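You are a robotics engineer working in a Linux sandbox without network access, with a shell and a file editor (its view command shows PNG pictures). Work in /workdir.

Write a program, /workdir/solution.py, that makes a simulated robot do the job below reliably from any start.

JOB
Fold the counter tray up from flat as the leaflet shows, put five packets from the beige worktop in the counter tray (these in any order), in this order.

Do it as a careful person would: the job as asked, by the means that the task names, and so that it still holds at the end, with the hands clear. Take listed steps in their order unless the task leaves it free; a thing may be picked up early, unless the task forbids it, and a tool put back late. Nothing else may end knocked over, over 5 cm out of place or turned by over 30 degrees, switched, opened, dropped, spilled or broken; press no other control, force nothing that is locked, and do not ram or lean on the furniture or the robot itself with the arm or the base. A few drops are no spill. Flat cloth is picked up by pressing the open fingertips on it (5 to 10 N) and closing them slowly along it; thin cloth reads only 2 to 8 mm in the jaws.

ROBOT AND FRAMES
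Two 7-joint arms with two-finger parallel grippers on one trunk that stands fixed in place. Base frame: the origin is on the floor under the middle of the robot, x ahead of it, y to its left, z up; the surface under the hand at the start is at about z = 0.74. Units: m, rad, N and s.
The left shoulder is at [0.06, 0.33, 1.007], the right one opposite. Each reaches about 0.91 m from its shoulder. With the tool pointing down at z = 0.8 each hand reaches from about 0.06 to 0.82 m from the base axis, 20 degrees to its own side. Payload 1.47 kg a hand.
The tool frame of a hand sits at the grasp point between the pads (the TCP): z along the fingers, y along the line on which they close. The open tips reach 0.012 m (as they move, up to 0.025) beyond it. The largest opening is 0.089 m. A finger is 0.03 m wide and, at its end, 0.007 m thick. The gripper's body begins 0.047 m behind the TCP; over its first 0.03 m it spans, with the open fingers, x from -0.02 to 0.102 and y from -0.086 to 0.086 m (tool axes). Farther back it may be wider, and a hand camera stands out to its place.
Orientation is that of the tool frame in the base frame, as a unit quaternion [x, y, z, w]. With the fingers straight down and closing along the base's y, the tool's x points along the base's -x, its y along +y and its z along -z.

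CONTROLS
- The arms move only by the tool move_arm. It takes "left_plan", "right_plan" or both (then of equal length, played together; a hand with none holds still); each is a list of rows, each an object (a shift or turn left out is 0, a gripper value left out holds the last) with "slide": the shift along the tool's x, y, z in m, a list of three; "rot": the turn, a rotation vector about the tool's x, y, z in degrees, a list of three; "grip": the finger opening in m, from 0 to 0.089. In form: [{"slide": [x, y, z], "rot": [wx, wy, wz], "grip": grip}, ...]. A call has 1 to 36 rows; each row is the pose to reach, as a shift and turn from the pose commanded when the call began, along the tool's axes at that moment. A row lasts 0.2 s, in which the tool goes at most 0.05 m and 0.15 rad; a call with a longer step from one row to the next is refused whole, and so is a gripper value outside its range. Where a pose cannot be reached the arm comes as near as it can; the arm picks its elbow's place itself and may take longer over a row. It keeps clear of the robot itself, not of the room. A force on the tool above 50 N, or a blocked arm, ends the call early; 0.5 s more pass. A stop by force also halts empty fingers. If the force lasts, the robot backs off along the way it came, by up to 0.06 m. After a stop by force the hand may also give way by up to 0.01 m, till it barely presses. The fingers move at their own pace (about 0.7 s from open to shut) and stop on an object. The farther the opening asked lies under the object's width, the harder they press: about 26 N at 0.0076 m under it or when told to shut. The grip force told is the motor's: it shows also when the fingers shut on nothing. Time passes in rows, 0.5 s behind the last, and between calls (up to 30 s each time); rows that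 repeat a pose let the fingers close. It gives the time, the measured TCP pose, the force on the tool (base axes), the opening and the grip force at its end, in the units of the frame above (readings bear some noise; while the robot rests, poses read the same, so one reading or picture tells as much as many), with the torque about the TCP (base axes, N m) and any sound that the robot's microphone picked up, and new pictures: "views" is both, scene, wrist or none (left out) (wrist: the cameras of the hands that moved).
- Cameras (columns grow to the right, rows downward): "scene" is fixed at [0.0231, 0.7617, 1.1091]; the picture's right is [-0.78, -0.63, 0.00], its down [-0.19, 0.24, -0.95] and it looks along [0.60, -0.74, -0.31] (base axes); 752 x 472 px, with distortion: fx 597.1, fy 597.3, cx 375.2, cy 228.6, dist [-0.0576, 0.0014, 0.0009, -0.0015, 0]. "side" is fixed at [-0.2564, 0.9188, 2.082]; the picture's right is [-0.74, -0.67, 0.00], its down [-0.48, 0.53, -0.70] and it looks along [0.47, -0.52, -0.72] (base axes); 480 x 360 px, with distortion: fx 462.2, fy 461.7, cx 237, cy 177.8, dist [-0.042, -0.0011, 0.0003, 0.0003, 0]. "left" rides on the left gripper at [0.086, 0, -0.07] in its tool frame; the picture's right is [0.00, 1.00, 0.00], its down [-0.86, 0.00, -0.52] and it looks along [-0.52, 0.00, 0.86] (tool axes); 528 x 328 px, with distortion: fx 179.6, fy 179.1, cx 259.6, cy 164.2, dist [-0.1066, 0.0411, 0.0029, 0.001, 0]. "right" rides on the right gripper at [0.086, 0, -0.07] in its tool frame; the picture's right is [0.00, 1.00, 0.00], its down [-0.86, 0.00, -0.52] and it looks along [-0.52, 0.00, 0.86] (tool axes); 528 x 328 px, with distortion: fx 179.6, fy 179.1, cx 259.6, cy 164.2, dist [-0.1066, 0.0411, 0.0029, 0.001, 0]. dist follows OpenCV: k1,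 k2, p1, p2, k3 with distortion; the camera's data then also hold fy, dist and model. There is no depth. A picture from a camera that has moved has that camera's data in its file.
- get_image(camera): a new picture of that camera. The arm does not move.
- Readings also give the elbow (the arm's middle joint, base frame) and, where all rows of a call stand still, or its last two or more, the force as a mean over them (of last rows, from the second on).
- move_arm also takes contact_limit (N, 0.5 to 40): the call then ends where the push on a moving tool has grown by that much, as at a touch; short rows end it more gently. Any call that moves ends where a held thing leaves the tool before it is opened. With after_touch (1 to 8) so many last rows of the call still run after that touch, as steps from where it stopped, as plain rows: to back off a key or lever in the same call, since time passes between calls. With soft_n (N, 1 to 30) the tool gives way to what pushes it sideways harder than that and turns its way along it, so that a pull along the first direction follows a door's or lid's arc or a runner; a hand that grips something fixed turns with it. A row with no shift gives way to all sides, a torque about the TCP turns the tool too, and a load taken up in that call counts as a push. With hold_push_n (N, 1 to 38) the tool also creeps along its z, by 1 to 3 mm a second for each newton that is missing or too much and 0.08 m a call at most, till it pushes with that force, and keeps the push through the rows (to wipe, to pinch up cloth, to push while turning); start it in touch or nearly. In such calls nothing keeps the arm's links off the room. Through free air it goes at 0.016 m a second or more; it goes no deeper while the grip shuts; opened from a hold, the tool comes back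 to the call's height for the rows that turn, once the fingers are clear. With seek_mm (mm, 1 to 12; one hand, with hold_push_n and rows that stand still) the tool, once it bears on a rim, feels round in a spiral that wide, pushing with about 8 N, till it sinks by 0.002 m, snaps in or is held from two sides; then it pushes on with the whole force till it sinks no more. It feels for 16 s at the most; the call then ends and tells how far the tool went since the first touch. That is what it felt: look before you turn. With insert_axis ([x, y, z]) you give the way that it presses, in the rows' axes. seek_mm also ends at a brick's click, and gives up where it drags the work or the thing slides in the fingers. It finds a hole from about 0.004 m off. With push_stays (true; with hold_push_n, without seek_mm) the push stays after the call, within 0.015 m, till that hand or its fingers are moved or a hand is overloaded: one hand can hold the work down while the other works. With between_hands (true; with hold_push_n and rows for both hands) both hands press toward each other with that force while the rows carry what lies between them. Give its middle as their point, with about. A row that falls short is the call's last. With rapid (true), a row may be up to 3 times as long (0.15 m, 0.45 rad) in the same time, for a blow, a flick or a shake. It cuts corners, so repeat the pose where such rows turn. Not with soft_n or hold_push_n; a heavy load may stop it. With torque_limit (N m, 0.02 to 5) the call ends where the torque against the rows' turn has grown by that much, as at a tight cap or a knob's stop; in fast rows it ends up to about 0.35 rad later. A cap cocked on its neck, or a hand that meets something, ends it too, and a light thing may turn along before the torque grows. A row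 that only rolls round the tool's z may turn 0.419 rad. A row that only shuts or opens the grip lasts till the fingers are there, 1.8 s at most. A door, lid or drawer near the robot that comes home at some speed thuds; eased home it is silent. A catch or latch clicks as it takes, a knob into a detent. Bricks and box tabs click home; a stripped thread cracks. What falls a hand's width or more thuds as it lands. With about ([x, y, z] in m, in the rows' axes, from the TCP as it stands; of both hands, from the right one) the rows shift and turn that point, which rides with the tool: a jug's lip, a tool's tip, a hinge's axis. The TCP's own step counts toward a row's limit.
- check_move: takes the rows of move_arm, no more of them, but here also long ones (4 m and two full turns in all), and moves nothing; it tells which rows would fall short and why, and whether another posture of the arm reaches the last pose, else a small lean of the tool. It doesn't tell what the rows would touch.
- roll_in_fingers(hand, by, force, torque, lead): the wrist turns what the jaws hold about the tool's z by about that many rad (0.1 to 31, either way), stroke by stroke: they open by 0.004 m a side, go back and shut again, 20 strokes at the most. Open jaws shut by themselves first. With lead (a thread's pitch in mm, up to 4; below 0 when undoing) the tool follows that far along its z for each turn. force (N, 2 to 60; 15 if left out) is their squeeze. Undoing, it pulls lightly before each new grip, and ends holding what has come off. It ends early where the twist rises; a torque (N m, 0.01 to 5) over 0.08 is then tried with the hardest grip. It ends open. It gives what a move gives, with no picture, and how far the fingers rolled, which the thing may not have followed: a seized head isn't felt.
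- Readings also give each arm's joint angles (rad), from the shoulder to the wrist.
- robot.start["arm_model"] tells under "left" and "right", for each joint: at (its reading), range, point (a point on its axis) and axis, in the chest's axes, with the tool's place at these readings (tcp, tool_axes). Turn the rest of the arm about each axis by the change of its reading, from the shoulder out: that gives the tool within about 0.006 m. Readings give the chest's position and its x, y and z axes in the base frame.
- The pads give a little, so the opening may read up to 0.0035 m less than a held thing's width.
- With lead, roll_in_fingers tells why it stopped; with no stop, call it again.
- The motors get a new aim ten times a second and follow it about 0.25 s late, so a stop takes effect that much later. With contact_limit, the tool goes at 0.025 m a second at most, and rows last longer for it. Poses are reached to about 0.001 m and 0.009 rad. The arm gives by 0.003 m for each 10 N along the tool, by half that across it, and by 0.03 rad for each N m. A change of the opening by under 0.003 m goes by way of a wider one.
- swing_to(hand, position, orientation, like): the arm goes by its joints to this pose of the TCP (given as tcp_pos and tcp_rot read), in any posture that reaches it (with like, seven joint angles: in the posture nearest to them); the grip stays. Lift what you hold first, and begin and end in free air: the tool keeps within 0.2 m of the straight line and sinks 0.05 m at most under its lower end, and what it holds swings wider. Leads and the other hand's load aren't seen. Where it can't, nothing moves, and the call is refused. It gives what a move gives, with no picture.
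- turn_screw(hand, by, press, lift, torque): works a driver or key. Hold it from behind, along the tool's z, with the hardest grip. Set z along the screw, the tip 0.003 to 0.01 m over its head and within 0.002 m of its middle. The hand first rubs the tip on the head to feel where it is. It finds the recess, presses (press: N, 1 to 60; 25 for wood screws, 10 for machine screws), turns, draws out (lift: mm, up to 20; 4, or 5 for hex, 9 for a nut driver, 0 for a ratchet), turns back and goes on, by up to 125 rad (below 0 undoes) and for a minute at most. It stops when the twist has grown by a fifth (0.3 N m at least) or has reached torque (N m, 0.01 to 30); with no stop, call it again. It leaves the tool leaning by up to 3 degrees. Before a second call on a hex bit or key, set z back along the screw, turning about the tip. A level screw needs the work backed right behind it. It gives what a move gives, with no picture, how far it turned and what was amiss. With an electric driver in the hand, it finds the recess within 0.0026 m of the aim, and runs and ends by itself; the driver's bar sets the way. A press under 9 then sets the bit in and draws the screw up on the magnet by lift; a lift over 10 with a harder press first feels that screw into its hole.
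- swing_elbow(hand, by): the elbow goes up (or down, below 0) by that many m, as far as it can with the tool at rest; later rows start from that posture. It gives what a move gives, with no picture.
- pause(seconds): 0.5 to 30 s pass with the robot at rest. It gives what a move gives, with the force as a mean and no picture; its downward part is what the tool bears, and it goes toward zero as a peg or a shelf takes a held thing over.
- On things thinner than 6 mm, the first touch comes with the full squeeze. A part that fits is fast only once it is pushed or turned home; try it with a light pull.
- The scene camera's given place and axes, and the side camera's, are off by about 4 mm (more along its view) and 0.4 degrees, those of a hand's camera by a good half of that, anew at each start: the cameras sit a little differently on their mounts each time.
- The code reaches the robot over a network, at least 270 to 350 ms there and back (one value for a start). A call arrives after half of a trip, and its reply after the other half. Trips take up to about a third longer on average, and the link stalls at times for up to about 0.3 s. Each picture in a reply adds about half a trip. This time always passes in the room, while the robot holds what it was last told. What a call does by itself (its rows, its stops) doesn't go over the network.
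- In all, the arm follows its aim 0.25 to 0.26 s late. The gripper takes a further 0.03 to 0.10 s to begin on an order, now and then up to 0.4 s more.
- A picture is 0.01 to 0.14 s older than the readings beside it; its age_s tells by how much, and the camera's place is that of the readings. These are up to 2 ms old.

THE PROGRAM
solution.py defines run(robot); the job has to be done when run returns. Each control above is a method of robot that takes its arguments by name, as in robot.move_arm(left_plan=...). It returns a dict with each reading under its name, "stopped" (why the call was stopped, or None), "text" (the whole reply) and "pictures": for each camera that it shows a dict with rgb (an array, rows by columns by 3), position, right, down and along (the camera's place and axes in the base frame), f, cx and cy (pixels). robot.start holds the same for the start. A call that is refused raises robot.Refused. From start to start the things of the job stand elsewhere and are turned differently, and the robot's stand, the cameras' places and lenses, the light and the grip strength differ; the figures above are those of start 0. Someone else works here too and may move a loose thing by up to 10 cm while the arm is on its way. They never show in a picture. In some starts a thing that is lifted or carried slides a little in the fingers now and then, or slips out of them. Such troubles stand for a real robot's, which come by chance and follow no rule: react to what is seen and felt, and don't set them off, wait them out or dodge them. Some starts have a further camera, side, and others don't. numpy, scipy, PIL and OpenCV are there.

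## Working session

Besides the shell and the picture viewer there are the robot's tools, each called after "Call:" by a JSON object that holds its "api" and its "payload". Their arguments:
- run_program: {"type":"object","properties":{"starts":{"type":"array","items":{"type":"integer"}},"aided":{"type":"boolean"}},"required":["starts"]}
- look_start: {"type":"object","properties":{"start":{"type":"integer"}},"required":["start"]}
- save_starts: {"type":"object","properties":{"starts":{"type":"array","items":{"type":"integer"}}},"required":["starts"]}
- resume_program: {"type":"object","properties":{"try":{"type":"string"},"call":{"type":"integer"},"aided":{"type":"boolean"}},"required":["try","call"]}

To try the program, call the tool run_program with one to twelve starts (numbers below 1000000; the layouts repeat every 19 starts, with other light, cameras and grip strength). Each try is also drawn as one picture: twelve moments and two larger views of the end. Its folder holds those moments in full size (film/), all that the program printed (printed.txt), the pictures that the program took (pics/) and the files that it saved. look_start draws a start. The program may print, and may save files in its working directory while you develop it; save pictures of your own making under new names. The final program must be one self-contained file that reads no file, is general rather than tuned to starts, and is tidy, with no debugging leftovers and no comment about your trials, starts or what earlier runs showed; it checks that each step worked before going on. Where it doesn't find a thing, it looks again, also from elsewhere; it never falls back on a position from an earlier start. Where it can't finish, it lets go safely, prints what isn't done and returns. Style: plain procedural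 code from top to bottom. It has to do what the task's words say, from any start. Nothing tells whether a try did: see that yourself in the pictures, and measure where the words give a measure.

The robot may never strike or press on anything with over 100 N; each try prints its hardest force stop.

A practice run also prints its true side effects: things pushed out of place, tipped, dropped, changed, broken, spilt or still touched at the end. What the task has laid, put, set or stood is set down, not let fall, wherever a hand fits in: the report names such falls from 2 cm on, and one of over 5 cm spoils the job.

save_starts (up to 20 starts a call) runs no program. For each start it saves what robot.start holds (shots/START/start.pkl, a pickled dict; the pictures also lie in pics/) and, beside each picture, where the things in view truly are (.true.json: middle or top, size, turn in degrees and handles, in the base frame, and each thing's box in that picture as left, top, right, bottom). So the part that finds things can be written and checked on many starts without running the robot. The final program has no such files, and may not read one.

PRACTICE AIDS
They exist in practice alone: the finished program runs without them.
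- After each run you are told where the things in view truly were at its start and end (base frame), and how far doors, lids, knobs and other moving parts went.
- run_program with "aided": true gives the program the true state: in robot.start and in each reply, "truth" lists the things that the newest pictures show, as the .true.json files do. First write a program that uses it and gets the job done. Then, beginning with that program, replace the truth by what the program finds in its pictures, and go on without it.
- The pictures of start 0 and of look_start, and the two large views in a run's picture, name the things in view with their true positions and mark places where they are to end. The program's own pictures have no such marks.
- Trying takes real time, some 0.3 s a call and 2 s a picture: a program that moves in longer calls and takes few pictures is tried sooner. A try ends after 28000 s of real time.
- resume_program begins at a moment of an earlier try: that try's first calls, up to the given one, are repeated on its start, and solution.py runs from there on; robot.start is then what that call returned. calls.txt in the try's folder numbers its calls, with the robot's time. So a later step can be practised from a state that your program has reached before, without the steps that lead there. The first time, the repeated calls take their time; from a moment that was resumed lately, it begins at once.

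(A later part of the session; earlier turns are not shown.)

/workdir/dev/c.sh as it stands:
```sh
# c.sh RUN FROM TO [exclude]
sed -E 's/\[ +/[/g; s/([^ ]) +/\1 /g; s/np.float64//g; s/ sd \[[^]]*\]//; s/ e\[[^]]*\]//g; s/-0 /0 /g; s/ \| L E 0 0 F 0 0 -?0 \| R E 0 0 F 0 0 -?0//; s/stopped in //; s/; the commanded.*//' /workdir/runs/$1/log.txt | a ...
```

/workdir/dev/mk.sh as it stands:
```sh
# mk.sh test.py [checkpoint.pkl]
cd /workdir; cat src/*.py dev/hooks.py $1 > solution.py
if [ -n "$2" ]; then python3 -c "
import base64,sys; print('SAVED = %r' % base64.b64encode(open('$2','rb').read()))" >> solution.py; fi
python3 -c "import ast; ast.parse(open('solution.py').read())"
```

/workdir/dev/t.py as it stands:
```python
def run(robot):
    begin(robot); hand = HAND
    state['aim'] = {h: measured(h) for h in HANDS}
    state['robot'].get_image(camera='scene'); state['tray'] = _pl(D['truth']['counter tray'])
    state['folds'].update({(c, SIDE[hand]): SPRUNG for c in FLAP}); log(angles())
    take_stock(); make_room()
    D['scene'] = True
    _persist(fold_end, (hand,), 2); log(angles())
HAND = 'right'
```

```bash
cd /workdir && sh dev/c.sh $(ls runs | tail -1) 0 999 | sed -E 's/W [0-9]+ [0-9]+ \| L E 90 90 F 90 9[0-9] 8[0-9] \|//'; tail -3 runs/$(ls runs | tail -1)/printed.txt
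```

```text
W ? ? | L E 90 90 F 90 95 85 | R E 88 ? F 52 53 64
  located 226 [450 150 -24] err [0.4 1.1 0.1] share 1.00 ear-1-1=86 ear1-1=86 inner-1=51 outer-1=49 top-1=50 wall-1=86 wall1=86 || W ? ? | L E 90 90 F 90 95 85 | R E 88 88 F 52 53 64
  stock 0 [472 -280 29] [398 464 0] [522 500 -17] [648 -243 36] [682 470 27]
  working place [450 130 -21] left
  located 241 [450 151 -24] err [0.5 1.5 0. ] share 1.00 wall-1=86 wall1=86 || W ? ? | L E 90 90 F 90 95 85 | R E 88 88 F 52 53 64
   245 lower:2 l f[1 0 0] g56.7/0 | r f[0 -1 0] g85.3/0 
   251 slide_tray:6 l f[3 0 6] g57.2/3 | r f[0 1 0] g85.5/0 
   252 slide_tray:8 l f[3 -1 5] g56.7/2 | r f[0 -1 0] g85.5/0 
   253 slide_tray:8 l f[2 -1 6] g57.1/2 | r f[-1 0 1] g85.5/0 
   254 slide_tray:8 l f[2 -1 5] g57.1/3 | r f[0 0 0] g85.5/0 
   255 slide_tray:9 l f[0 0 0] g56.5/0 | r f[-1 1 0] g85.5/0 
  located 258 [445 131 -24] err [2.2 0.4 0.1] share 1.00 wall-1=84 wall1=88 || W ? ? | L E 90 90 F 90 95 85 | R E 88 88 F 51 53 63
  working place [445 131 -24] left
  located 261 [443 132 -24] err [0.4 1.4 0.2] share 1.00 wall-1=86 wall1=86 || W ? ? | L E 90 90 F 90 95 85 | R E 88 88 F 51 53 63
   265 lower:2 l f[-1 0 0] g0.0/21  R E 88 88 F 51 53 63
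   279 lower:2 l e f[1 2 12] g0.0/22 | r f[0 1 0] g89.2/0  R E 88 88 F 51 53 63
   281 gather_end:5 l e f[2 1 12] g0.0/22 | r f[-2 1 0] g58.0/1  R E 91 89 F 88 53 63
   283 lock_end:6 l e f[2 2 12] g0.0/22 | r f[0 0 2] g36.4/1  R E 89 89 F 87 68 81
   285 lock_end:7 l f[-1 1 0] g0.0/21  R E 89 89 F 87 68 81
   287 lock_end:9 r f[0 0 0] g9.1/4  R E 90 90 F 90 70 110
   289 draw:1 r f[0 1 8] g9.1/15  R E 90 90 F 90 71 109
   291 lock_end:16 r f[0 0 1] g18.4/0  R E 90 90 F 90 73 106
      heard click, click
   293 draw:1 r f[-3 0 25] g9.4/18  R E 90 90 F 90 80 101
   295 lock_end:18 r f[1 -1 0] g29.5/0  R E 90 90 F 90 79 100
   297 lock_end:21 r f[-1 0 0] g29.5/0  R E 90 90 F 90 79 100
   300 press_end:5 r f[0 0 0] g0.1/23  R E 90 90 F 90 79 100
   302 press_end:7 r f[3 -1 13] g0.1/22  R E 90 90 F 90 79 100 tilt 1
   304 press_end:8 r f[0 -4 27] g0.1/22  R E 90 90 F 90 94 87
   306 press_end:9 r f[0 -1 0] g0.1/23  R E 90 90 F 90 93 87
  located 309 [442 133 -23] err [1.3 -0.4 -0.3] share 1.00 wall-1=85 wall1=87 ||  R E 90 90 F 90 93 87
 R E 90 90 F 90 93 87
```

```bash
cd /workdir && cp -r src src_bak8 && sed -i 's/take_stock(); make_room()/locate_tray([(c, SIDE[hand]) for c in FLAP])/' dev/t.py && sh dev/mk.sh dev/t.py runs/093_start28/cp_333.pkl; cat > dev/last.sh <<'EOF'
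cd /workdir; for r in $(ls runs | tail -${1:-1}); do echo "# $r"; sh dev/c.sh $r 0 999 'hold_tray|confirmed|felt|press_end:[59]|lock_end:(7|18|21) |stock|working|let_go' | sed -E 's/W [0-9?]+ [0-9?]+ \| L E 90 90 F 90 9[0-9] 8[0-9] \|//; s/l e f\[[^]]*\] g0\.[0-9]\/[0-9]+ \| //; s/ear[-0-9=]+ //g'; tail -3 runs/$r/printed.txt | cut -c1-200; done; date
EOF
```

```text
(no output)
```

Call:
{"api": "resume_program", "payload": {"try": "093_start28", "call": 389, "aided": true}}

```text
start 28: the program ran to its end; ended at 887 s after 53 calls; force stops 3, the hardest at 50 N; side effects: none; picture: runs/106_start28/film.png
truly, at the start (base frame, m): counter tray middle [0.517, 0.157, 0.741], turned 77.0 degrees; packet middle [0.472, -0.281, 0.76], turned -61.0 degrees; counter tray inside top [0.513, 0.158, 0.743], turned 77.0 degrees; packet middle [0.525, 0.501, 0.76], turned -109.0 degrees; packet middle [0.646, -0.246, 0.76], turned -52.0 degrees; packet middle [0.398, 0.465, 0.76], turned -90.0 degrees; packet middle [0.679, 0.47, 0.76], turned -63.0 degrees; counter tray right back ear middle [0.458, 0.359, 0.741], turned to 0.0 degrees (shut 90.0, open 0.0); counter tray right inner wall middle [0.569, 0.39, 0.741], turned to 0.0 degrees (shut 90.0, open 0.0); counter tray right wall top middle [0.563, 0.362, 0.741], turned to 0.0 degrees (shut 90.0, open 0.0); counter tray right outer wall middle [0.556, 0.332, 0.741], turned to 0.0 degrees (shut 90.0, open 0.0); counter tray left front ear middle [0.576, -0.045, 0.741], turned to 0.0 degrees (shut 90.0, open 0.0); counter tray left outer wall middle [0.477, -0.019, 0.741], turned to 0.0 degrees (shut 90.0, open 0.0); counter tray left wall top middle [0.471, -0.048, 0.741], turned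 to 0.0 degrees (shut 90.0, open 0.0); counter tray left inner wall middle [0.464, -0.077, 0.741], turned to 0.0 degrees (shut 90.0, open 0.0); counter tray right front ear middle [0.656, 0.314, 0.741], turned to 0.0 degrees (shut 90.0, open 0.0)
truly, at the end (base frame, m): counter tray middle [0.484, 0.134, 0.741], turned 69.0 degrees; packet middle [0.472, -0.281, 0.76], turned -61.0 degrees; counter tray inside top [0.48, 0.135, 0.743], turned 69.0 degrees; packet middle [0.525, 0.501, 0.76], turned -109.0 degrees; packet middle [0.646, -0.246, 0.76], turned -52.0 degrees; packet middle [0.398, 0.465, 0.76], turned -90.0 degrees; packet middle [0.679, 0.47, 0.76], turned -63.0 degrees; counter tray right wall top middle [0.537, 0.274, 0.794], turned to 94.7 degrees (shut 90.0, open 0.0); counter tray left wall top middle [0.431, -0.007, 0.794], turned to 92.8 degrees (shut 90.0, open 0.0); counter tray right back ear middle [0.496, 0.29, 0.769], turned to 89.6 degrees (shut 90.0, open 0.0); counter tray left front ear middle [0.472, -0.022, 0.769], turned to 89.6 degrees (shut 90.0, open 0.0); counter tray right outer wall middle [0.539, 0.277, 0.768], turned to 89.5 degrees (shut 90.0, open 0.0); counter tray left outer wall middle [0.43, -0.01, 0.768], turned to 89.5 degrees (shut 90.0, open 0.0); counter tray right inner wall middle [0.536, 0.271, 0.768], turned to 84.5 degrees (shut 90.0, open 0.0); counter tray left inner wall middle [0.432, -0.003, 0.768], turned to 86.4 degrees (shut 90.0, open 0.0); counter tray right front ear middle [0.578, 0.258, 0.769], turned to 89.6 degrees (shut 90.0, open 0.0)
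truly, parts that move: counter tray right back ear turns from 90 (shut) to 0 (open) degrees: 0 at the start, -19.9 to 151.1 on the way, 89.6 at the end; counter tray right inner wall turns from 90 (shut) to 0 (open) degrees: 0 at the start, 0 to 108.8 on the way, 84.5 at the end; counter tray right wall top turns from 90 (shut) to 0 (open) degrees: 0 at the start, 0 to 98.1 on the way, 94.7 at the end; counter tray right outer wall turns from 90 (shut) to 0 (open) degrees: 0 at the start, -0.1 to 92.3 on the way, 89.5 at the end; counter tray left front ear turns from 90 (shut) to 0 (open) degrees: 0 at the start, -23.4 to 157 on the way, 89.6 at the end; counter tray left outer wall turns from 90 (shut) to 0 (open) degrees: 0 at the start, 0 to 90.5 on the way, 89.5 at the end; counter tray left wall top turns from 90 (shut) to 0 (open) degrees: 0 at the start, 0 to 97.1 on the way, 92.8 at the end; counter tray left inner wall turns from 90 (shut) to 0 (open) degrees: 0 at the start, 0 to 109.3 on the way, 86.4 at the end
```

Call:
{"api": "resume_program", "payload": {"try": "093_start28", "call": 437, "aided": true}}

```text
start 28: the program ran to its end; ended at 1120 s after 135 calls; force stops 3, the hardest at 50 N; side effects: none; picture: runs/107_start28/film.png
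truly, at the start (base frame, m): counter tray middle [0.517, 0.157, 0.741], turned 77.0 degrees; packet middle [0.472, -0.281, 0.76], turned -61.0 degrees; counter tray inside top [0.513, 0.158, 0.743], turned 77.0 degrees; packet middle [0.525, 0.501, 0.76], turned -109.0 degrees; packet middle [0.646, -0.246, 0.76], turned -52.0 degrees; packet middle [0.398, 0.465, 0.76], turned -90.0 degrees; packet middle [0.679, 0.47, 0.76], turned -63.0 degrees; counter tray right back ear middle [0.458, 0.359, 0.741], turned to 0.0 degrees (shut 90.0, open 0.0); counter tray right inner wall middle [0.569, 0.39, 0.741], turned to 0.0 degrees (shut 90.0, open 0.0); counter tray right wall top middle [0.563, 0.362, 0.741], turned to 0.0 degrees (shut 90.0, open 0.0); counter tray right outer wall middle [0.556, 0.332, 0.741], turned to 0.0 degrees (shut 90.0, open 0.0); counter tray left front ear middle [0.576, -0.045, 0.741], turned to 0.0 degrees (shut 90.0, open 0.0); counter tray left outer wall middle [0.477, -0.019, 0.741], turned to 0.0 degrees (shut 90.0, open 0.0); counter tray left wall top middle [0.471, -0.048, 0.741], turned to 0.0 degrees (shut 90.0, open 0.0); counter tray left inner wall middle [0.464, -0.077, 0.741], turned to 0.0 degrees (shut 90.0, open 0.0); counter tray right front ear middle [0.656, 0.314, 0.741], turned to 0.0 degrees (shut 90.0, open 0.0)
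truly, at the end (base frame, m): counter tray middle [0.48, 0.087, 0.741], turned 72.0 degrees; packet middle [0.472, -0.281, 0.76], turned -61.0 degrees; counter tray inside top [0.477, 0.088, 0.743], turned 72.0 degrees; packet middle [0.525, 0.501, 0.76], turned -109.0 degrees; packet middle [0.646, -0.246, 0.76], turned -52.0 degrees; packet middle [0.398, 0.465, 0.76], turned -90.0 degrees; packet middle [0.679, 0.47, 0.76], turned -63.0 degrees; counter tray right wall top middle [0.528, 0.23, 0.794], turned to 94.2 degrees (shut 90.0, open 0.0); counter tray left wall top middle [0.433, -0.055, 0.794], turned to 93.6 degrees (shut 90.0, open 0.0); counter tray left front ear middle [0.473, -0.068, 0.766], turned to 89.6 degrees (shut 90.0, open 0.0); counter tray right back ear middle [0.488, 0.243, 0.766], turned to 89.6 degrees (shut 90.0, open 0.0); counter tray right outer wall middle [0.529, 0.233, 0.768], turned to 89.5 degrees (shut 90.0, open 0.0); counter tray right inner wall middle [0.526, 0.226, 0.768], turned to 85.0 degrees (shut 90.0, open 0.0); counter tray left outer wall middle [0.432, -0.058, 0.768], turned to 89.5 degrees (shut 90.0, open 0.0); counter tray left inner wall middle [0.434, -0.052, 0.768], turned to 85.7 degrees (shut 90.0, open 0.0); counter tray right front ear middle [0.567, 0.217, 0.766], turned to 89.6 degrees (shut 90.0, open 0.0)
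truly, parts that move: counter tray right back ear turns from 90 (shut) to 0 (open) degrees: 0 at the start, -19.9 to 151.1 on the way, 89.6 at the end; counter tray right inner wall turns from 90 (shut) to 0 (open) degrees: 0 at the start, 0 to 108.8 on the way, 85 at the end; counter tray right wall top turns from 90 (shut) to 0 (open) degrees: 0 at the start, 0 to 98.1 on the way, 94.2 at the end; counter tray right outer wall turns from 90 (shut) to 0 (open) degrees: 0 at the start, -0.1 to 92.3 on the way, 89.5 at the end; counter tray left front ear turns from 90 (shut) to 0 (open) degrees: 0 at the start, -23.4 to 157 on the way, 89.6 at the end; counter tray left outer wall turns from 90 (shut) to 0 (open) degrees: 0 at the start, 0 to 90.5 on the way, 89.5 at the end; counter tray left wall top turns from 90 (shut) to 0 (open) degrees: 0 at the start, 0 to 97.9 on the way, 93.6 at the end; counter tray left inner wall turns from 90 (shut) to 0 (open) degrees: 0 at the start, 0 to 109.9 on the way, 85.7 at the end
```

```bash
cd /workdir && sh dev/last.sh 2
```

```text
# 106_start28
 R E 89 ? F 52 51 30
  located 338 [486 132 -21] err [1.4 0.4 0.2] share 1.00 inner-1=39 outer-1=50 top-1=36 wall-1=84 wall1=87 ||  R E 89 ? F 52 51 30
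   342 lower:2 l f[1 0 1] g0.0/23  R E 89 ? F 52 51 30
   356 lower:2 r f[1 0 1] g88.7/0  R E 89 ? F 41 65 38
   358 gather_end:5 r f[-2 1 0] g58.3/1  R E 91 ? F 85 51 30
   360 lock_end:6 r f[1 1 1] g35.4/1  R E 90 90 F 89 97 54
   364 lock_end:9 r f[-1 0 0] g9.5/25  R E 90 90 F 90 71 109
   366 draw:1 r f[1 0 11] g9.5/14  R E 90 90 F 90 71 109
   368 lock_end:16 r f[0 -1 1] g18.4/0  R E 90 90 F 90 75 104
      heard click, click
   370 draw:1 r f[-4 -2 24] g9.2/20  R E 90 90 F 90 80 101
   379 press_end:7 r f[2 1 14] g0.0/22  R E 90 90 F 90 80 99 tilt 1
   381 press_end:8 r f[-1 -1 26] g0.0/22  R E 90 90 F 90 94 87
  located 386 [484 133 -21] err [0.4 -0.6 0.3] share 1.00 wall-1=85 wall1=85 ||  R E 90 90 F 90 93 86
 R E 90 90 F 90 93 86
# 107_start28
W ? ? | L E ? 90 F 90 94 85 | R E 92 88 F 24 39 24
  located 338 [490 131 -21] err [1.7 -0.9 -0.2] share 0.99 inner-1=85 outer-1=20 top-1=84 wall-1=88 wall1=92 ||  R E 92 88 F 24 39 24
   342 lower:2 l f[1 0 -1] g0.0/23  R E 92 88 F 24 39 24
   354 lower:2 r f[0 0 0] g88.7/0  R E 92 88 F 24 39 24
   356 gather_end:5 r f[-2 0 2] g59.2/0  R E 92 88 F 75 62 31
      STOP 357 row 12 (right hand): the held thing left the tool
   359 lock_end:6 r f[2 0 8] g39.6/1  R E 90 90 F 89 98 53
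   363 lock_end:9 r f[2 -1 9] g30.3/14  R E 90 90 F 89 98 62
   370 fold_end:18 r f[4 -4 17] g83.5/0  R E 89 89 F 73 78 36 tilt 1
FAILED 370 the end wall did not close between the fingers [('fold_end', 994), ('lock_end', 949)]  R E 89 89 F 73 78 36 tilt 1
   now  R E 89 89 F 73 78 36 tilt 1
  located 380 [478 98 -21] err [2.6 -0.9 0.1] share 0.96 inner-1=49 outer-1=50 top-1=50 wall-1=87 wall1=93 ||  R E 89 88 F 50 58 33
  located 395 [477 98 -21] err [2.2 -1. 0.1] share 0.98 wall-1=88 wall1=93 ||  R E 89 88 F 50 58 33
   400 lower:2 l f[0 0 0] g55.9/0 | r f[0 1 0] g85.0/0  R E 89 88 F 43 68 38
   406 slide_tray:6 l f[2 1 3] g55.9/2 | r f[1 0 1] g85.0/0  R E 89 88 F 50 74 40
   408 slide_tray:8 l f[0 -3 4] g55.9/0 | r f[0 -1 0] g85.0/0  R E 89 88 F 52 74 40
   410 slide_tray:8 l f[-1 -2 3] g55.7/0 | r f[0 0 0] g85.0/1  R E 89 88 F 53 74 40
   412 slide_tray:8 l f[-1 0 1] g55.7/0 | r f[0 -1 0] g85.0/0  R E 89 88 F 53 74 40
   414 slide_tray:9 l f[0 0 1] g55.7/0 | r f[0 -1 0] g85.0/0  R E 89 88 F 50 58 33
  located 417 [485 86 -19] err [2.3 -0.6 0.4] share 0.97 wall-1=88 wall1=92 ||  R E 89 88 F 50 58 33
  located 420 [485 86 -19] err [2.2 -0.7 0.4] share 0.97 wall-1=88 wall1=93 ||  R E 89 88 F 50 58 33
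   424 lower:2 l f[-1 0 0] g0.0/23  R E 89 88 F 50 58 33
   438 lower:2 r f[-1 0 0] g88.9/0  R E 89 88 F 50 61 34
   440 gather_end:5 r f[-1 0 1] g58.6/0  R E 90 88 F 85 57 33
   442 lock_end:6 r f[0 -1 -1] g35.8/0  R E 90 90 F 89 97 54
   446 lock_end:9 r f[0 0 1] g9.5/28  R E 90 90 F 90 70 110
   448 draw:1 r f[-1 -1 11] g9.5/14  R E 90 90 F 90 71 109
   450 lock_end:16 r f[0 0 0] g18.5/0  R E 90 90 F 90 76 103
      heard click, click
   452 draw:1 r f[-4 -3 24] g9.3/20  R E 90 90 F 90 80 100
   461 press_end:7 r f[3 2 14] g0.2/22  R E 90 90 F 90 80 99 tilt 1
   463 press_end:8 r f[0 -1 25] g0.2/23  R E 90 90 F 90 95 86
  located 468 [482 86 -18] err [2.2 -0.8 -0.3] share 1.00 wall-1=88 wall1=92 ||  R E 90 90 F 90 94 86
 R E 90 90 F 90 94 86
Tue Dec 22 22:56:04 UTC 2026
```

```bash
cd /workdir && ls && wc -l src/*.py && diff -r src src_bak8 && echo same && cat dev/mk.sh dev/full.py && ls runs | tail -5
```

```text
dev
pics
runs
shots
solution.py
src
src_bak1
src_bak2
src_bak3
src_bak4
src_bak5
src_bak6
src_bak7
src_bak8
start0
tmp
  128 src/1_head.py
  259 src/2_vision.py
  203 src/3_motion.py
  125 src/4_survey.py
  294 src/5_fold.py
  255 src/6_packets.py
   65 src/7_main.py
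 1329 total
same
# mk.sh test.py [checkpoint.pkl]
cd /workdir; cat src/*.py dev/hooks.py $1 > solution.py
if [ -n "$2" ]; then python3 -c "
import base64,sys; print('SAVED = %r' % base64.b64encode(open('$2','rb').read()))" >> solution.py; fi
python3 -c "import ast; ast.parse(open('solution.py').read())"
D['dump'] = False
103_start28
104_start28
105_start47
106_start28
107_start28
```

```bash
cd /workdir && cat src/1_head.py src/2_vision.py
```

```text
"""Fold the counter tray up from flat and put the five packets in it.

A place is (x, y, yaw) on the worktop. The tray's u runs along its length to the robot's left,
its v across it, away from the robot. A pose is (position, rotation matrix, finger opening).
"""
import contextlib
import re

import cv2
import numpy as np
from scipy import ndimage
from scipy.spatial.transform import Rotation

HANDS = ("left", "right")
SIDE = {"left": 1, "right": -1}
OTHER = {"left": "right", "right": "left"}
UP = np.array([0.0, 0.0, 1.0])
CORNERS = (1, 1), (1, -1), (-1, -1), (-1, 1)

# The arms: the left shoulder, the wrist's distance behind the TCP and its reach (m), each joint's give
# (rad for each N m), the stiffness along the tool (N/m) and the TCP's height over the worktop on its travels (m).
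SHOULDER, WRIST, REACH = np.array([0.06, 0.33, 1.007]), 0.247, 0.705
JOINT_GIVE = np.array([0.75, 1.75, 1.3, 0.75, 4.4, 4.4, 7.0]) / 1000
STIFFNESS, PAD_GIVE = 7000, 0.00013
CRUISE, GRIP_STEP = 0.125, 0.0032

# The tray's blank (m), measured from its middle and from crease to crease.
CARD = 0.003
HALF_LENGTH, HALF_WIDTH = 0.153, 0.0765
WALL, EAR_HINGE, EAR = 0.0525, 0.150, 0.070
FLAP = "outer", "top", "inner"
OUTER, TOP, INNER = 0.0532, 0.007, 0.0496
FLAP_EDGE = HALF_LENGTH + OUTER + TOP + INNER
PACKET_COUNT = 5
PACKET_LENGTH, PACKET_WIDTH, PACKET_HEIGHT = 0.076, 0.044, 0.040
PACKET_BOX = ((PACKET_LENGTH / 2, PACKET_WIDTH / 2),)

state = {}


class Failed(Exception):
    """A step did not work, even when it was tried again."""


# ---------------------------------------------------------------- geometry

def unit(v):
    return np.asarray(v, float) / np.linalg.norm(v)


def turn(axis, degrees):
    return Rotation.from_rotvec(unit(axis) * np.radians(degrees)).as_matrix()


def heading_2d(degrees):
    return np.array([np.cos(np.radians(degrees)), np.sin(np.radians(degrees))])


def axes(place):
    """The middle of a place on the worktop, and its u and v."""
    c, s = np.cos(place[2]), np.sin(place[2])
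    return np.array([place[0], place[1], state["table"]]), np.array([-s, c, 0.0]), np.array([c, s, 0.0])


def in_base(places, points):
    """Points given as (u, v, height) at a place, or at each of many places, in the base frame."""
    x, y, yaw = np.moveaxis(np.asarray(places)[..., None], -2, 0)
    u, v, height = np.asarray(points, float).T
    c, s = np.cos(yaw), np.sin(yaw)
    return np.stack(np.broadcast_arrays(x - s * u + c * v, y + c * u + s * v, state["table"] + height), axis=-1)


def clearance(place, points, boxes):
    """How far points lie outside boxes that are given as half sizes (u, v) round a place; below 0 inside."""
    c, u, v = axes(place)
    along, across = np.abs((points - c) @ u), np.abs((points - c) @ v)
    return np.min([np.maximum(along - a, across - b) for a, b in boxes], axis=0)


def place_grid(middle, reach, step):
    lines = [m + np.arange(-round(r / s), round(r / s) + 1) * s for m, r, s in zip(middle, reach, step)]
    return np.stack(np.meshgrid(*lines, indexing="ij"), axis=-1).reshape(-1, 3)


def flap_line(outer, top, inner):
    """The creases and the edge of an end flap as (u, height), with its creases at these angles."""
    steps = [[HALF_LENGTH, CARD / 2], OUTER * heading_2d(outer), TOP * heading_2d(outer + top),
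             INNER * heading_2d(outer + top + inner)]
    return np.cumsum(steps, axis=0)


def wall_points(side, angle, points):
    """Points (u, up the wall, off its inner face) of the long wall on that side of v, as (u, v, height)."""
    c, s = heading_2d(angle)
    u, up, off = np.asarray(points, float).T
    return np.column_stack([u, side * (HALF_WIDTH + up * c - off * s), CARD / 2 + up * s + off * c])


def ear_points(side, end, wall, angle, points):
    """Points (from the ear's crease, up the wall) of an ear, as (u, v, height)."""
    c, s = heading_2d(angle)
    return wall_points(side, wall, [(end * (EAR_HINGE + r * c), up, r * s) for r, up in points])


def tray_panels(folds):
    """The tray's panels as lists of corners (u, v, height)."""
    panels = [np.array([(a * HALF_LENGTH, b * HALF_WIDTH, CARD / 2) for a, b in CORNERS])]
    ear = [(0, 0.003), (EAR - 0.005, 0.004), (EAR, 0.010), (EAR, 0.032), (0.046, 0.0475), (0, 0.0495)]
    for side in (1, -1):
        wall = folds["wall", side]
        panels.append(wall_points(side, wall, [(EAR_HINGE, 0, 0), (EAR_HINGE, WALL, 0), (-EAR_HINGE, WALL, 0), (-EAR_HINGE, 0, 0)]))
        panels += [ear_points(side, end, wall, folds["ear", side, end], ear) for end in (1, -1)]
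    for end in (1, -1):
        line = flap_line(*[folds[crease, end] for crease in FLAP])
        for i, (near, far) in enumerate(((HALF_WIDTH, HALF_WIDTH), (0.072, 0.072), (0.072, 0.070))):
            corners = ((i, near), (i + 1, far), (i + 1, -far), (i, -near))
            panels.append(np.array([(end * line[k, 0], v, line[k, 1]) for k, v in corners]))
    return panels


def packet_hull():
    """Points (u, v, height) on a packet that lies along u: a round body with a flat seal at each end."""
    ring = [heading_2d(a) for a in range(0, 360, 30)]
    ring = [np.sign(d) * np.abs(d) ** 0.75 for d in ring]
    body = [(end * 0.021, d[0] * PACKET_WIDTH / 2, (1 + d[1]) * PACKET_HEIGHT / 2) for end in (1, -1) for d in ring]
    seals = [(end * PACKET_LENGTH / 2, side * PACKET_WIDTH / 2, PACKET_HEIGHT / 2) for end in (1, -1) for side in (1, -1)]
    return np.array(body + seals)


# ---------------------------------------------------------------- seeing

def camera_of(view, mount=None):
    """The place and axes of a picture's camera, with the error of its mount taken out."""
    mount = state["mount"][view["name"]] if mount is None else mount
    return view["position"] + mount[:3] @ view["axes"], Rotation.from_rotvec(mount[3:]).as_matrix() @ view["axes"]


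def project(view, points, mount=None):
    position, camera_axes = camera_of(view, mount)
    p = (np.asarray(points) - position) @ camera_axes.T
    return p[..., :2] / np.maximum(p[..., 2:], 0.005) * view["focus"] + view["centre"]


def sample(image, pixels):
    """Values of an image at these pixels; 0 outside it."""
    flat = np.clip(pixels, -10, 2000).astype(np.float32).reshape(-1, pixels.shape[-2], 2)
    parts = [cv2.remap(image, flat[i:i + 30000], None, cv2.INTER_LINEAR) for i in range(0, len(flat), 30000)]
    return np.concatenate(parts).reshape(pixels.shape[:-1])


def worktop_grid(step, x=(0.2, 1.0), y=(-0.75, 0.75)):
    X, Y = np.meshgrid(np.arange(x[0], x[1], step), np.arange(y[0], y[1], step), indexing="ij")
    return np.stack([X, Y, np.full_like(X, state["table"])], axis=-1)


def make_view(name, picture):
    """A picture without its distortion, and how much each pixel is bare worktop, coloured or yellow."""
    focus = np.array([picture["f"], picture.get("fy", picture["f"])])
    centre = np.array([picture["cx"], picture["cy"]])
    K = np.array([[focus[0], 0, centre[0]], [0, focus[1], centre[1]], [0, 0, 1]])
    rgb = cv2.undistort(np.ascontiguousarray(picture["rgb"]), K, np.array(picture.get("dist", np.zeros(5)), float))
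    rgb = cv2.GaussianBlur(rgb.astype(np.float32), (0, 0), 0.6)
    if name in HANDS:
        rgb[int(centre[1] + 0.62 * focus[1]):] = 0
    view = dict(name=name, focus=focus, centre=centre, position=np.array(picture["position"], float),
                axes=np.array([picture["right"], picture["down"], picture["along"]], float), bright=rgb[..., 1])
    logs = np.log(rgb + 4)
    a, b = logs[..., 0] - logs[..., 1], logs[..., 1] - logs[..., 2]
    if name not in state["beige"]:
        pixels = project(view, worktop_grid(0.01, (0.42, 0.75), (-0.45, 0.45)))
        A, B, G = (sample(m, pixels) for m in (a, b, rgb[..., 1]))
        pale = (G > 70) & (np.abs(A - 0.1) < 0.15) & (np.abs(B - 0.22) < 0.17)
        if pale.sum() > 100:
            state["beige"][name] = np.median(A[pale]), np.median(B[pale])
    a0, b0 = state["beige"].get(name, (0.1, 0.2))
    a, b, lit = a - a0, b - b0, rgb[..., 0] > 35
    view["wrapper"] = np.maximum(np.clip((0.65 - a) / 0.2, 0, 1), (a > 0.97) & (rgb[..., 0] > 0.5 * np.percentile(rgb[..., 0], 90))).astype(np.float32)
    view["colour"] = (np.clip(np.maximum(a / 0.78, b / 1.25), 0, 1) * lit).astype(np.float32)
    view["yellow"] = (np.clip(np.maximum(b / 0.9, (a - 0.95) / 0.3 * (b > 0.05)), 0, 1) * lit).astype(np.float32)
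    view["ground"] = ((np.abs(a - 0.03) < 0.13) & (b > -0.085) & (b < 0.25) & (rgb[..., 1] > 45)).astype(np.float32)
    return view


def outlines(view, parts):
    """For each convex part, its points and the order of those that bound it in the picture."""
    eye = camera_of(view)[0]
    found = []
    for points in parts:
        if len(points) < 10:
            normal = unit(np.cross(points[1] - points[0], points[2] - points[1]))
            shift = normal * np.sign(normal @ (eye - points[0])) * CARD / 2
        else:
            shift = np.zeros(3)
        pixels = np.clip(project(view, points + shift), -5000, 5000)
        found.append((shift, pixels, cv2.convexHull(pixels.astype(np.float32), returnPoints=False).ravel()))
    return found


def silhouette(view, parts):
    mask = np.zeros(view["ground"].shape, np.uint8)
    for _, pixels, order in outlines(view, parts):
        cv2.fillConvexPoly(mask, np.round(pixels[order] * 8).astype(np.int32), 1, shift=3)
    return mask.astype(np.float32)


def edge_matches(view, parts, reach, hidden):
    """Points on the silhouette of the parts, each with the nearest place where colour meets bare worktop."""
    rows, first = [], 0
    for points, (shift, pixels, order) in zip(parts, outlines(view, parts)):
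        for i, j in zip(order, np.roll(order, -1)):
            along = pixels[j] - pixels[i]
            count = int(min(np.linalg.norm(along) / 3, 100))
            if count:
                normal = unit([along[1], -along[0]])
                rows += [(first + i, first + j, (k + 0.5) / count, *normal, *shift) for k in range(count)]
        first += len(points)
    rows = np.array(rows).reshape(-1, 8)
    ends, share, normal, shift = rows[:, :2].astype(int), rows[:, 2:3], rows[:, 3:5], rows[:, 5:]
    points = np.vstack(parts)
    at = project(view, points[ends[:, 0]] * (1 - share) + points[ends[:, 1]] * share + shift)
    if not len(at):
        return None
    offsets = np.arange(-reach, reach + 0.1, 0.5)
    line = at[:, None] + normal[:, None] * offsets[:, None]
    colour = sample(view["colour"], line)
    edge = (colour[:, :-1] >= 0.36) & (colour[:, 1:] < 0.36)
    edge &= sample(view["ground"], line + 3 * normal[:, None])[:, :-1] > 0.5
    edge &= sample(view["colour"], line - 2 * normal[:, None])[:, :-1] > 0.5
    k = np.argmin(np.where(edge, np.abs(offsets[:-1]), 99), axis=1)
    n = np.arange(len(k))
    offset = offsets[k] + 0.5 * (colour[n, k] - 0.36) / np.maximum(colour[n, k] - colour[n, k + 1], 1e-3)
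    mask, (near, outside, inside) = silhouette(view, parts), (at + np.multiply.outer((2.5, 5, -5), normal))[:, None]
    seen = sample(np.maximum(mask, hidden), near)[0] < 0.3
    keep = seen & edge.any(axis=1)
    wrong = np.maximum(sample(view["colour"] * (1 - mask) * (1 - hidden), outside), sample(view["ground"] * mask, inside))[0] > 0.5
    return dict(ends=ends[keep], share=share[keep], normal=normal[keep], shift=shift[keep],
                goal=(at + normal * offset[:, None])[keep], wrong=(seen & wrong & ~keep).sum())


def fit_outline(views, shape, guess, spread, others=(), reaches=(8, 5, 3, 3), mounts=False):
    """Refine the numbers of a shape, and on request the cameras' mounts, till its outline lies on the pictures' edges.

    Gives the numbers, their standard errors and the share of the outline in plain sight that lies on an edge.
    """
    names = sorted({view["name"] for view in views}) if mounts else []
    size = len(guess)
    prior = np.concatenate([guess] + [np.zeros(6) for _ in names])
    spread = np.concatenate([spread] + [[0.0025] * 3 + [0.004] * 3 for _ in names])
    values = np.concatenate([guess] + [state["mount"][name] for name in names])
    hidden = [cv2.dilate(silhouette(view, others), np.ones((5, 5))) for view in views]
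    for reach in reaches:
        matches = [(view, edge_matches(view, shape(values[:size]), reach, mask)) for view, mask in zip(views, hidden)]
        matches = [(view, m) for view, m in matches if m is not None]
        if sum(len(m["goal"]) for _, m in matches) < 8:
            return values[:size], spread[:size], 0.0

        def misfit(x):
            points = np.vstack(shape(x[:size]))
            errors = []
            for view, m in matches:
                mount = x[size + 6 * names.index(view["name"]):][:6] if mounts else None
                p = points[m["ends"][:, 0]] * (1 - m["share"]) + points[m["ends"][:, 1]] * m["share"] + m["shift"]
                errors.append(((project(view, p, mount) - m["goal"]) * m["normal"]).sum(axis=1))
            return np.concatenate(errors)

        error = misfit(values)
        slope = np.column_stack([(misfit(values + 1e-3 * d) - error) / 1e-3 for d in np.diag(spread)])
        step = np.zeros(len(values))
        for _ in range(5):
            weight = 0.25 / (1 + ((error + slope @ step) / (reach / 4)) ** 2)
            normal = slope.T @ (slope * weight[:, None]) + np.eye(len(values))
            step = -np.linalg.solve(normal, slope.T @ (weight * error) + (values - prior) / spread)
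        values = values + step * spread
        for i, name in enumerate(names):
            state["mount"][name] = values[size + 6 * i:size + 6 * i + 6]
    share = len(error) / (len(error) + sum(m["wrong"] for _, m in matches))
    return values[:size], (np.sqrt(np.diag(np.linalg.inv(normal))) * spread)[:size], share


def score_places(views, maps, places, inside, around):
    """How well each place shows colour at the points inside and bare worktop at the points around."""
    points = np.vstack([inside, around])
    signs = np.r_[np.full(len(inside), 1 / len(inside)), np.full(len(around), -1 / len(around))]
    scores = np.zeros(len(places))
    for i in range(0, len(places), 4000):
        world = in_base(places[i:i + 4000], points)
        for view, image in zip(views, maps):
            scores[i:i + 4000] += sample(image, project(view, world)) @ signs
    return scores / len(views)


def tray_parts(place, folds):
    return [in_base(place, panel) for panel in tray_panels(folds)]


def packet_parts(places):
    return [in_base(place, packet_hull()) for place in places]


def search_tray(views, middle, reach):
    """The best place for the tray, as it is folded now, within that reach of a middle."""
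    panels = tray_panels(state["folds"])
    inside = np.vstack([0.85 * p + 0.15 * p.mean(axis=0) for p in panels] + [0.5 * panels[0]])
    plan = np.zeros((80, 140), np.uint8)
    for panel in panels:
        cv2.fillConvexPoly(plan, np.round(panel[:, :2] / 0.005 + (70, 40)).astype(np.int32), 1)
    rim = cv2.findContours(cv2.dilate(plan, np.ones((9, 9))), cv2.RETR_EXTERNAL, cv2.CHAIN_APPROX_NONE)[0][0][::6, 0]
    around = np.column_stack([(rim - (70, 40)) * 0.005, np.zeros(len(rim))])
    maps = [cv2.GaussianBlur(view["colour"] * (1 - view["yellow"]) - view["ground"], (0, 0), 2) for view in views]
    for step in ((0.02, 0.02, 0.1), (0.005, 0.005, 0.025)):
        places = place_grid(middle, reach, step)
        middle, reach = places[np.argmax(score_places(views, maps, places, inside, around))], step
    return middle


def scan_folds(views, place, free):
    """Try all angles for the creases named in free, and keep those whose silhouette fits plainly better."""
    folds, maps = state["folds"], [view["colour"] * (1 - view["yellow"]) - view["ground"] for view in views]

    def score(change):
        parts = tray_parts(place, {**folds, **change})
        seen = sum((silhouette(view, parts) * image).sum() for view, image in zip(views, maps))
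        return seen - 3 * sum(abs(angle - folds[name]) for name, angle in change.items())

    for name in free:
        if name[0] in ("wall", "ear"):
            changes = [{name: angle} for angle in range(-20 * (name[0] == "ear"), 111, 5)]
        else:
            changes = [{("outer", name[1]): outer, ("top", name[1]): curl, ("inner", name[1]): curl}
                       for outer in range(0, 91, 10) for curl in range(0, 91, 10) if name[0] == "outer"]
        folds.update(max([{}] + changes, key=score))


def fit_tray(views, place, free=(), mounts=False):
    """The tray's place and the angles of the creases named in free; None if the pictures don't bear them out."""
    def shape(x):
        return tray_parts(x[:3], {**state["folds"], **dict(zip(free, x[3:]))})

    guess = np.r_[place, [state["folds"][name] for name in free]]
    spread = np.r_[0.02, 0.02, 0.1, [15.0] * len(free)]
    held = [position + 1.2 * (packet_hull() - UP * PACKET_HEIGHT / 4) @ rotation.T for position, rotation, _ in map(measured, state["taken"])]
    x, error, share = fit_outline(views, shape, guess, spread, packet_parts(state["packets"]) + held, (12, 8, 5, 3, 3), mounts)
    if share < 0.85 or max(error[:2]) > 0.003 or error[2] > 0.012:
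        return None
    return x[:3], dict(zip(free, x[3:]))


def search_packets(views, spots, most, screens=()):
    """Places of the packets at these spots, the plainest first. Screens are parts that may hide them."""
    inside = np.array([(u, v, 0.02) for u in (-0.03, -0.015, 0, 0.015, 0.03) for v in (-0.015, 0, 0.015)] + [(0, 0, 0.035)])
    around = np.array([(u, v, 0.02) for u in (-0.03, 0, 0.03) for v in (-0.032, 0.032)] + [(u, v, 0.02) for u in (-0.048, 0.048) for v in (-0.012, 0.012)])
    maps, yellow = [], []
    for view in views:
        free = 1 - cv2.dilate(silhouette(view, screens), np.ones((3, 3)))
        maps.append(cv2.GaussianBlur((np.maximum(view["yellow"], 0.5 * view["colour"]) - view["ground"]) * free, (0, 0), 1))
        yellow.append(sample(cv2.GaussianBlur(view["yellow"], (0, 0), 3) * (maps[-1] > 0), project(view, in_base(spots, [(0, 0, 0.02)])))[:, 0])
    places = (spots[np.max(yellow, axis=0) > 0.15, None] + np.arange(-6, 6)[:, None] * (0, 0, np.pi / 12)).reshape(-1, 3)
    scores = np.array([score_places([view], [image], places, inside, around) for view, image in zip(views, maps)])
    scores = scores.max(axis=0) + np.minimum(scores.min(axis=0), 0) + 0.3 * scores.mean(axis=0)
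    found = []
    while len(found) < most and len(places) and scores.max() > 1.0:
        found.append(places[np.argmax(scores)])
        _, u, v = axes(found[-1])
        offset = places[:, :2] - found[-1][:2]
        scores[(offset @ u[:2] / 0.062) ** 2 + (offset @ v[:2] / 0.038) ** 2 < 1] = 0
    for i, place in enumerate(found):
        others = list(screens) + packet_parts(found[:i] + found[i + 1:])
        found[i] = fit_outline(views, lambda x: packet_parts([x]), place, (0.01, 0.01, 0.3), others, (5, 4, 3))[0]
    return found


def find_packets(views, middle, reach, most):
    """Places of the packets on the worktop within that reach of a middle."""
    spots = place_grid((*middle, 0), (*reach, 0), (0.008, 0.008, 1))
    return search_packets(views, spots, most, tray_parts(state["tray"], state["folds"]))


def find_inside(views):
    """Places of the packets in the tray, where its red floor is the ground that they stand out from."""
    rim = in_base(state["tray"], [(a * (HALF_LENGTH - 0.008), b * (HALF_WIDTH - 0.004), WALL) for a, b in CORNERS])
    inner = []
    for view in views:
        opening = silhouette(view, [rim]) * (view["bright"] > 0)
        wrapper = cv2.morphologyEx(view["wrapper"] * opening, cv2.MORPH_CLOSE, np.ones((5, 5)))
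        inner.append({**view, "position": view["position"] - UP * CARD, "colour": wrapper, "yellow": wrapper, "ground": opening - wrapper})
    spots = place_grid((0, 0, 0), (HALF_LENGTH - 0.02, HALF_WIDTH - 0.015, 0), (0.006, 0.006, 1))
    return search_packets(inner, in_base(state["tray"], spots) * (1, 1, 0), PACKET_COUNT)
```

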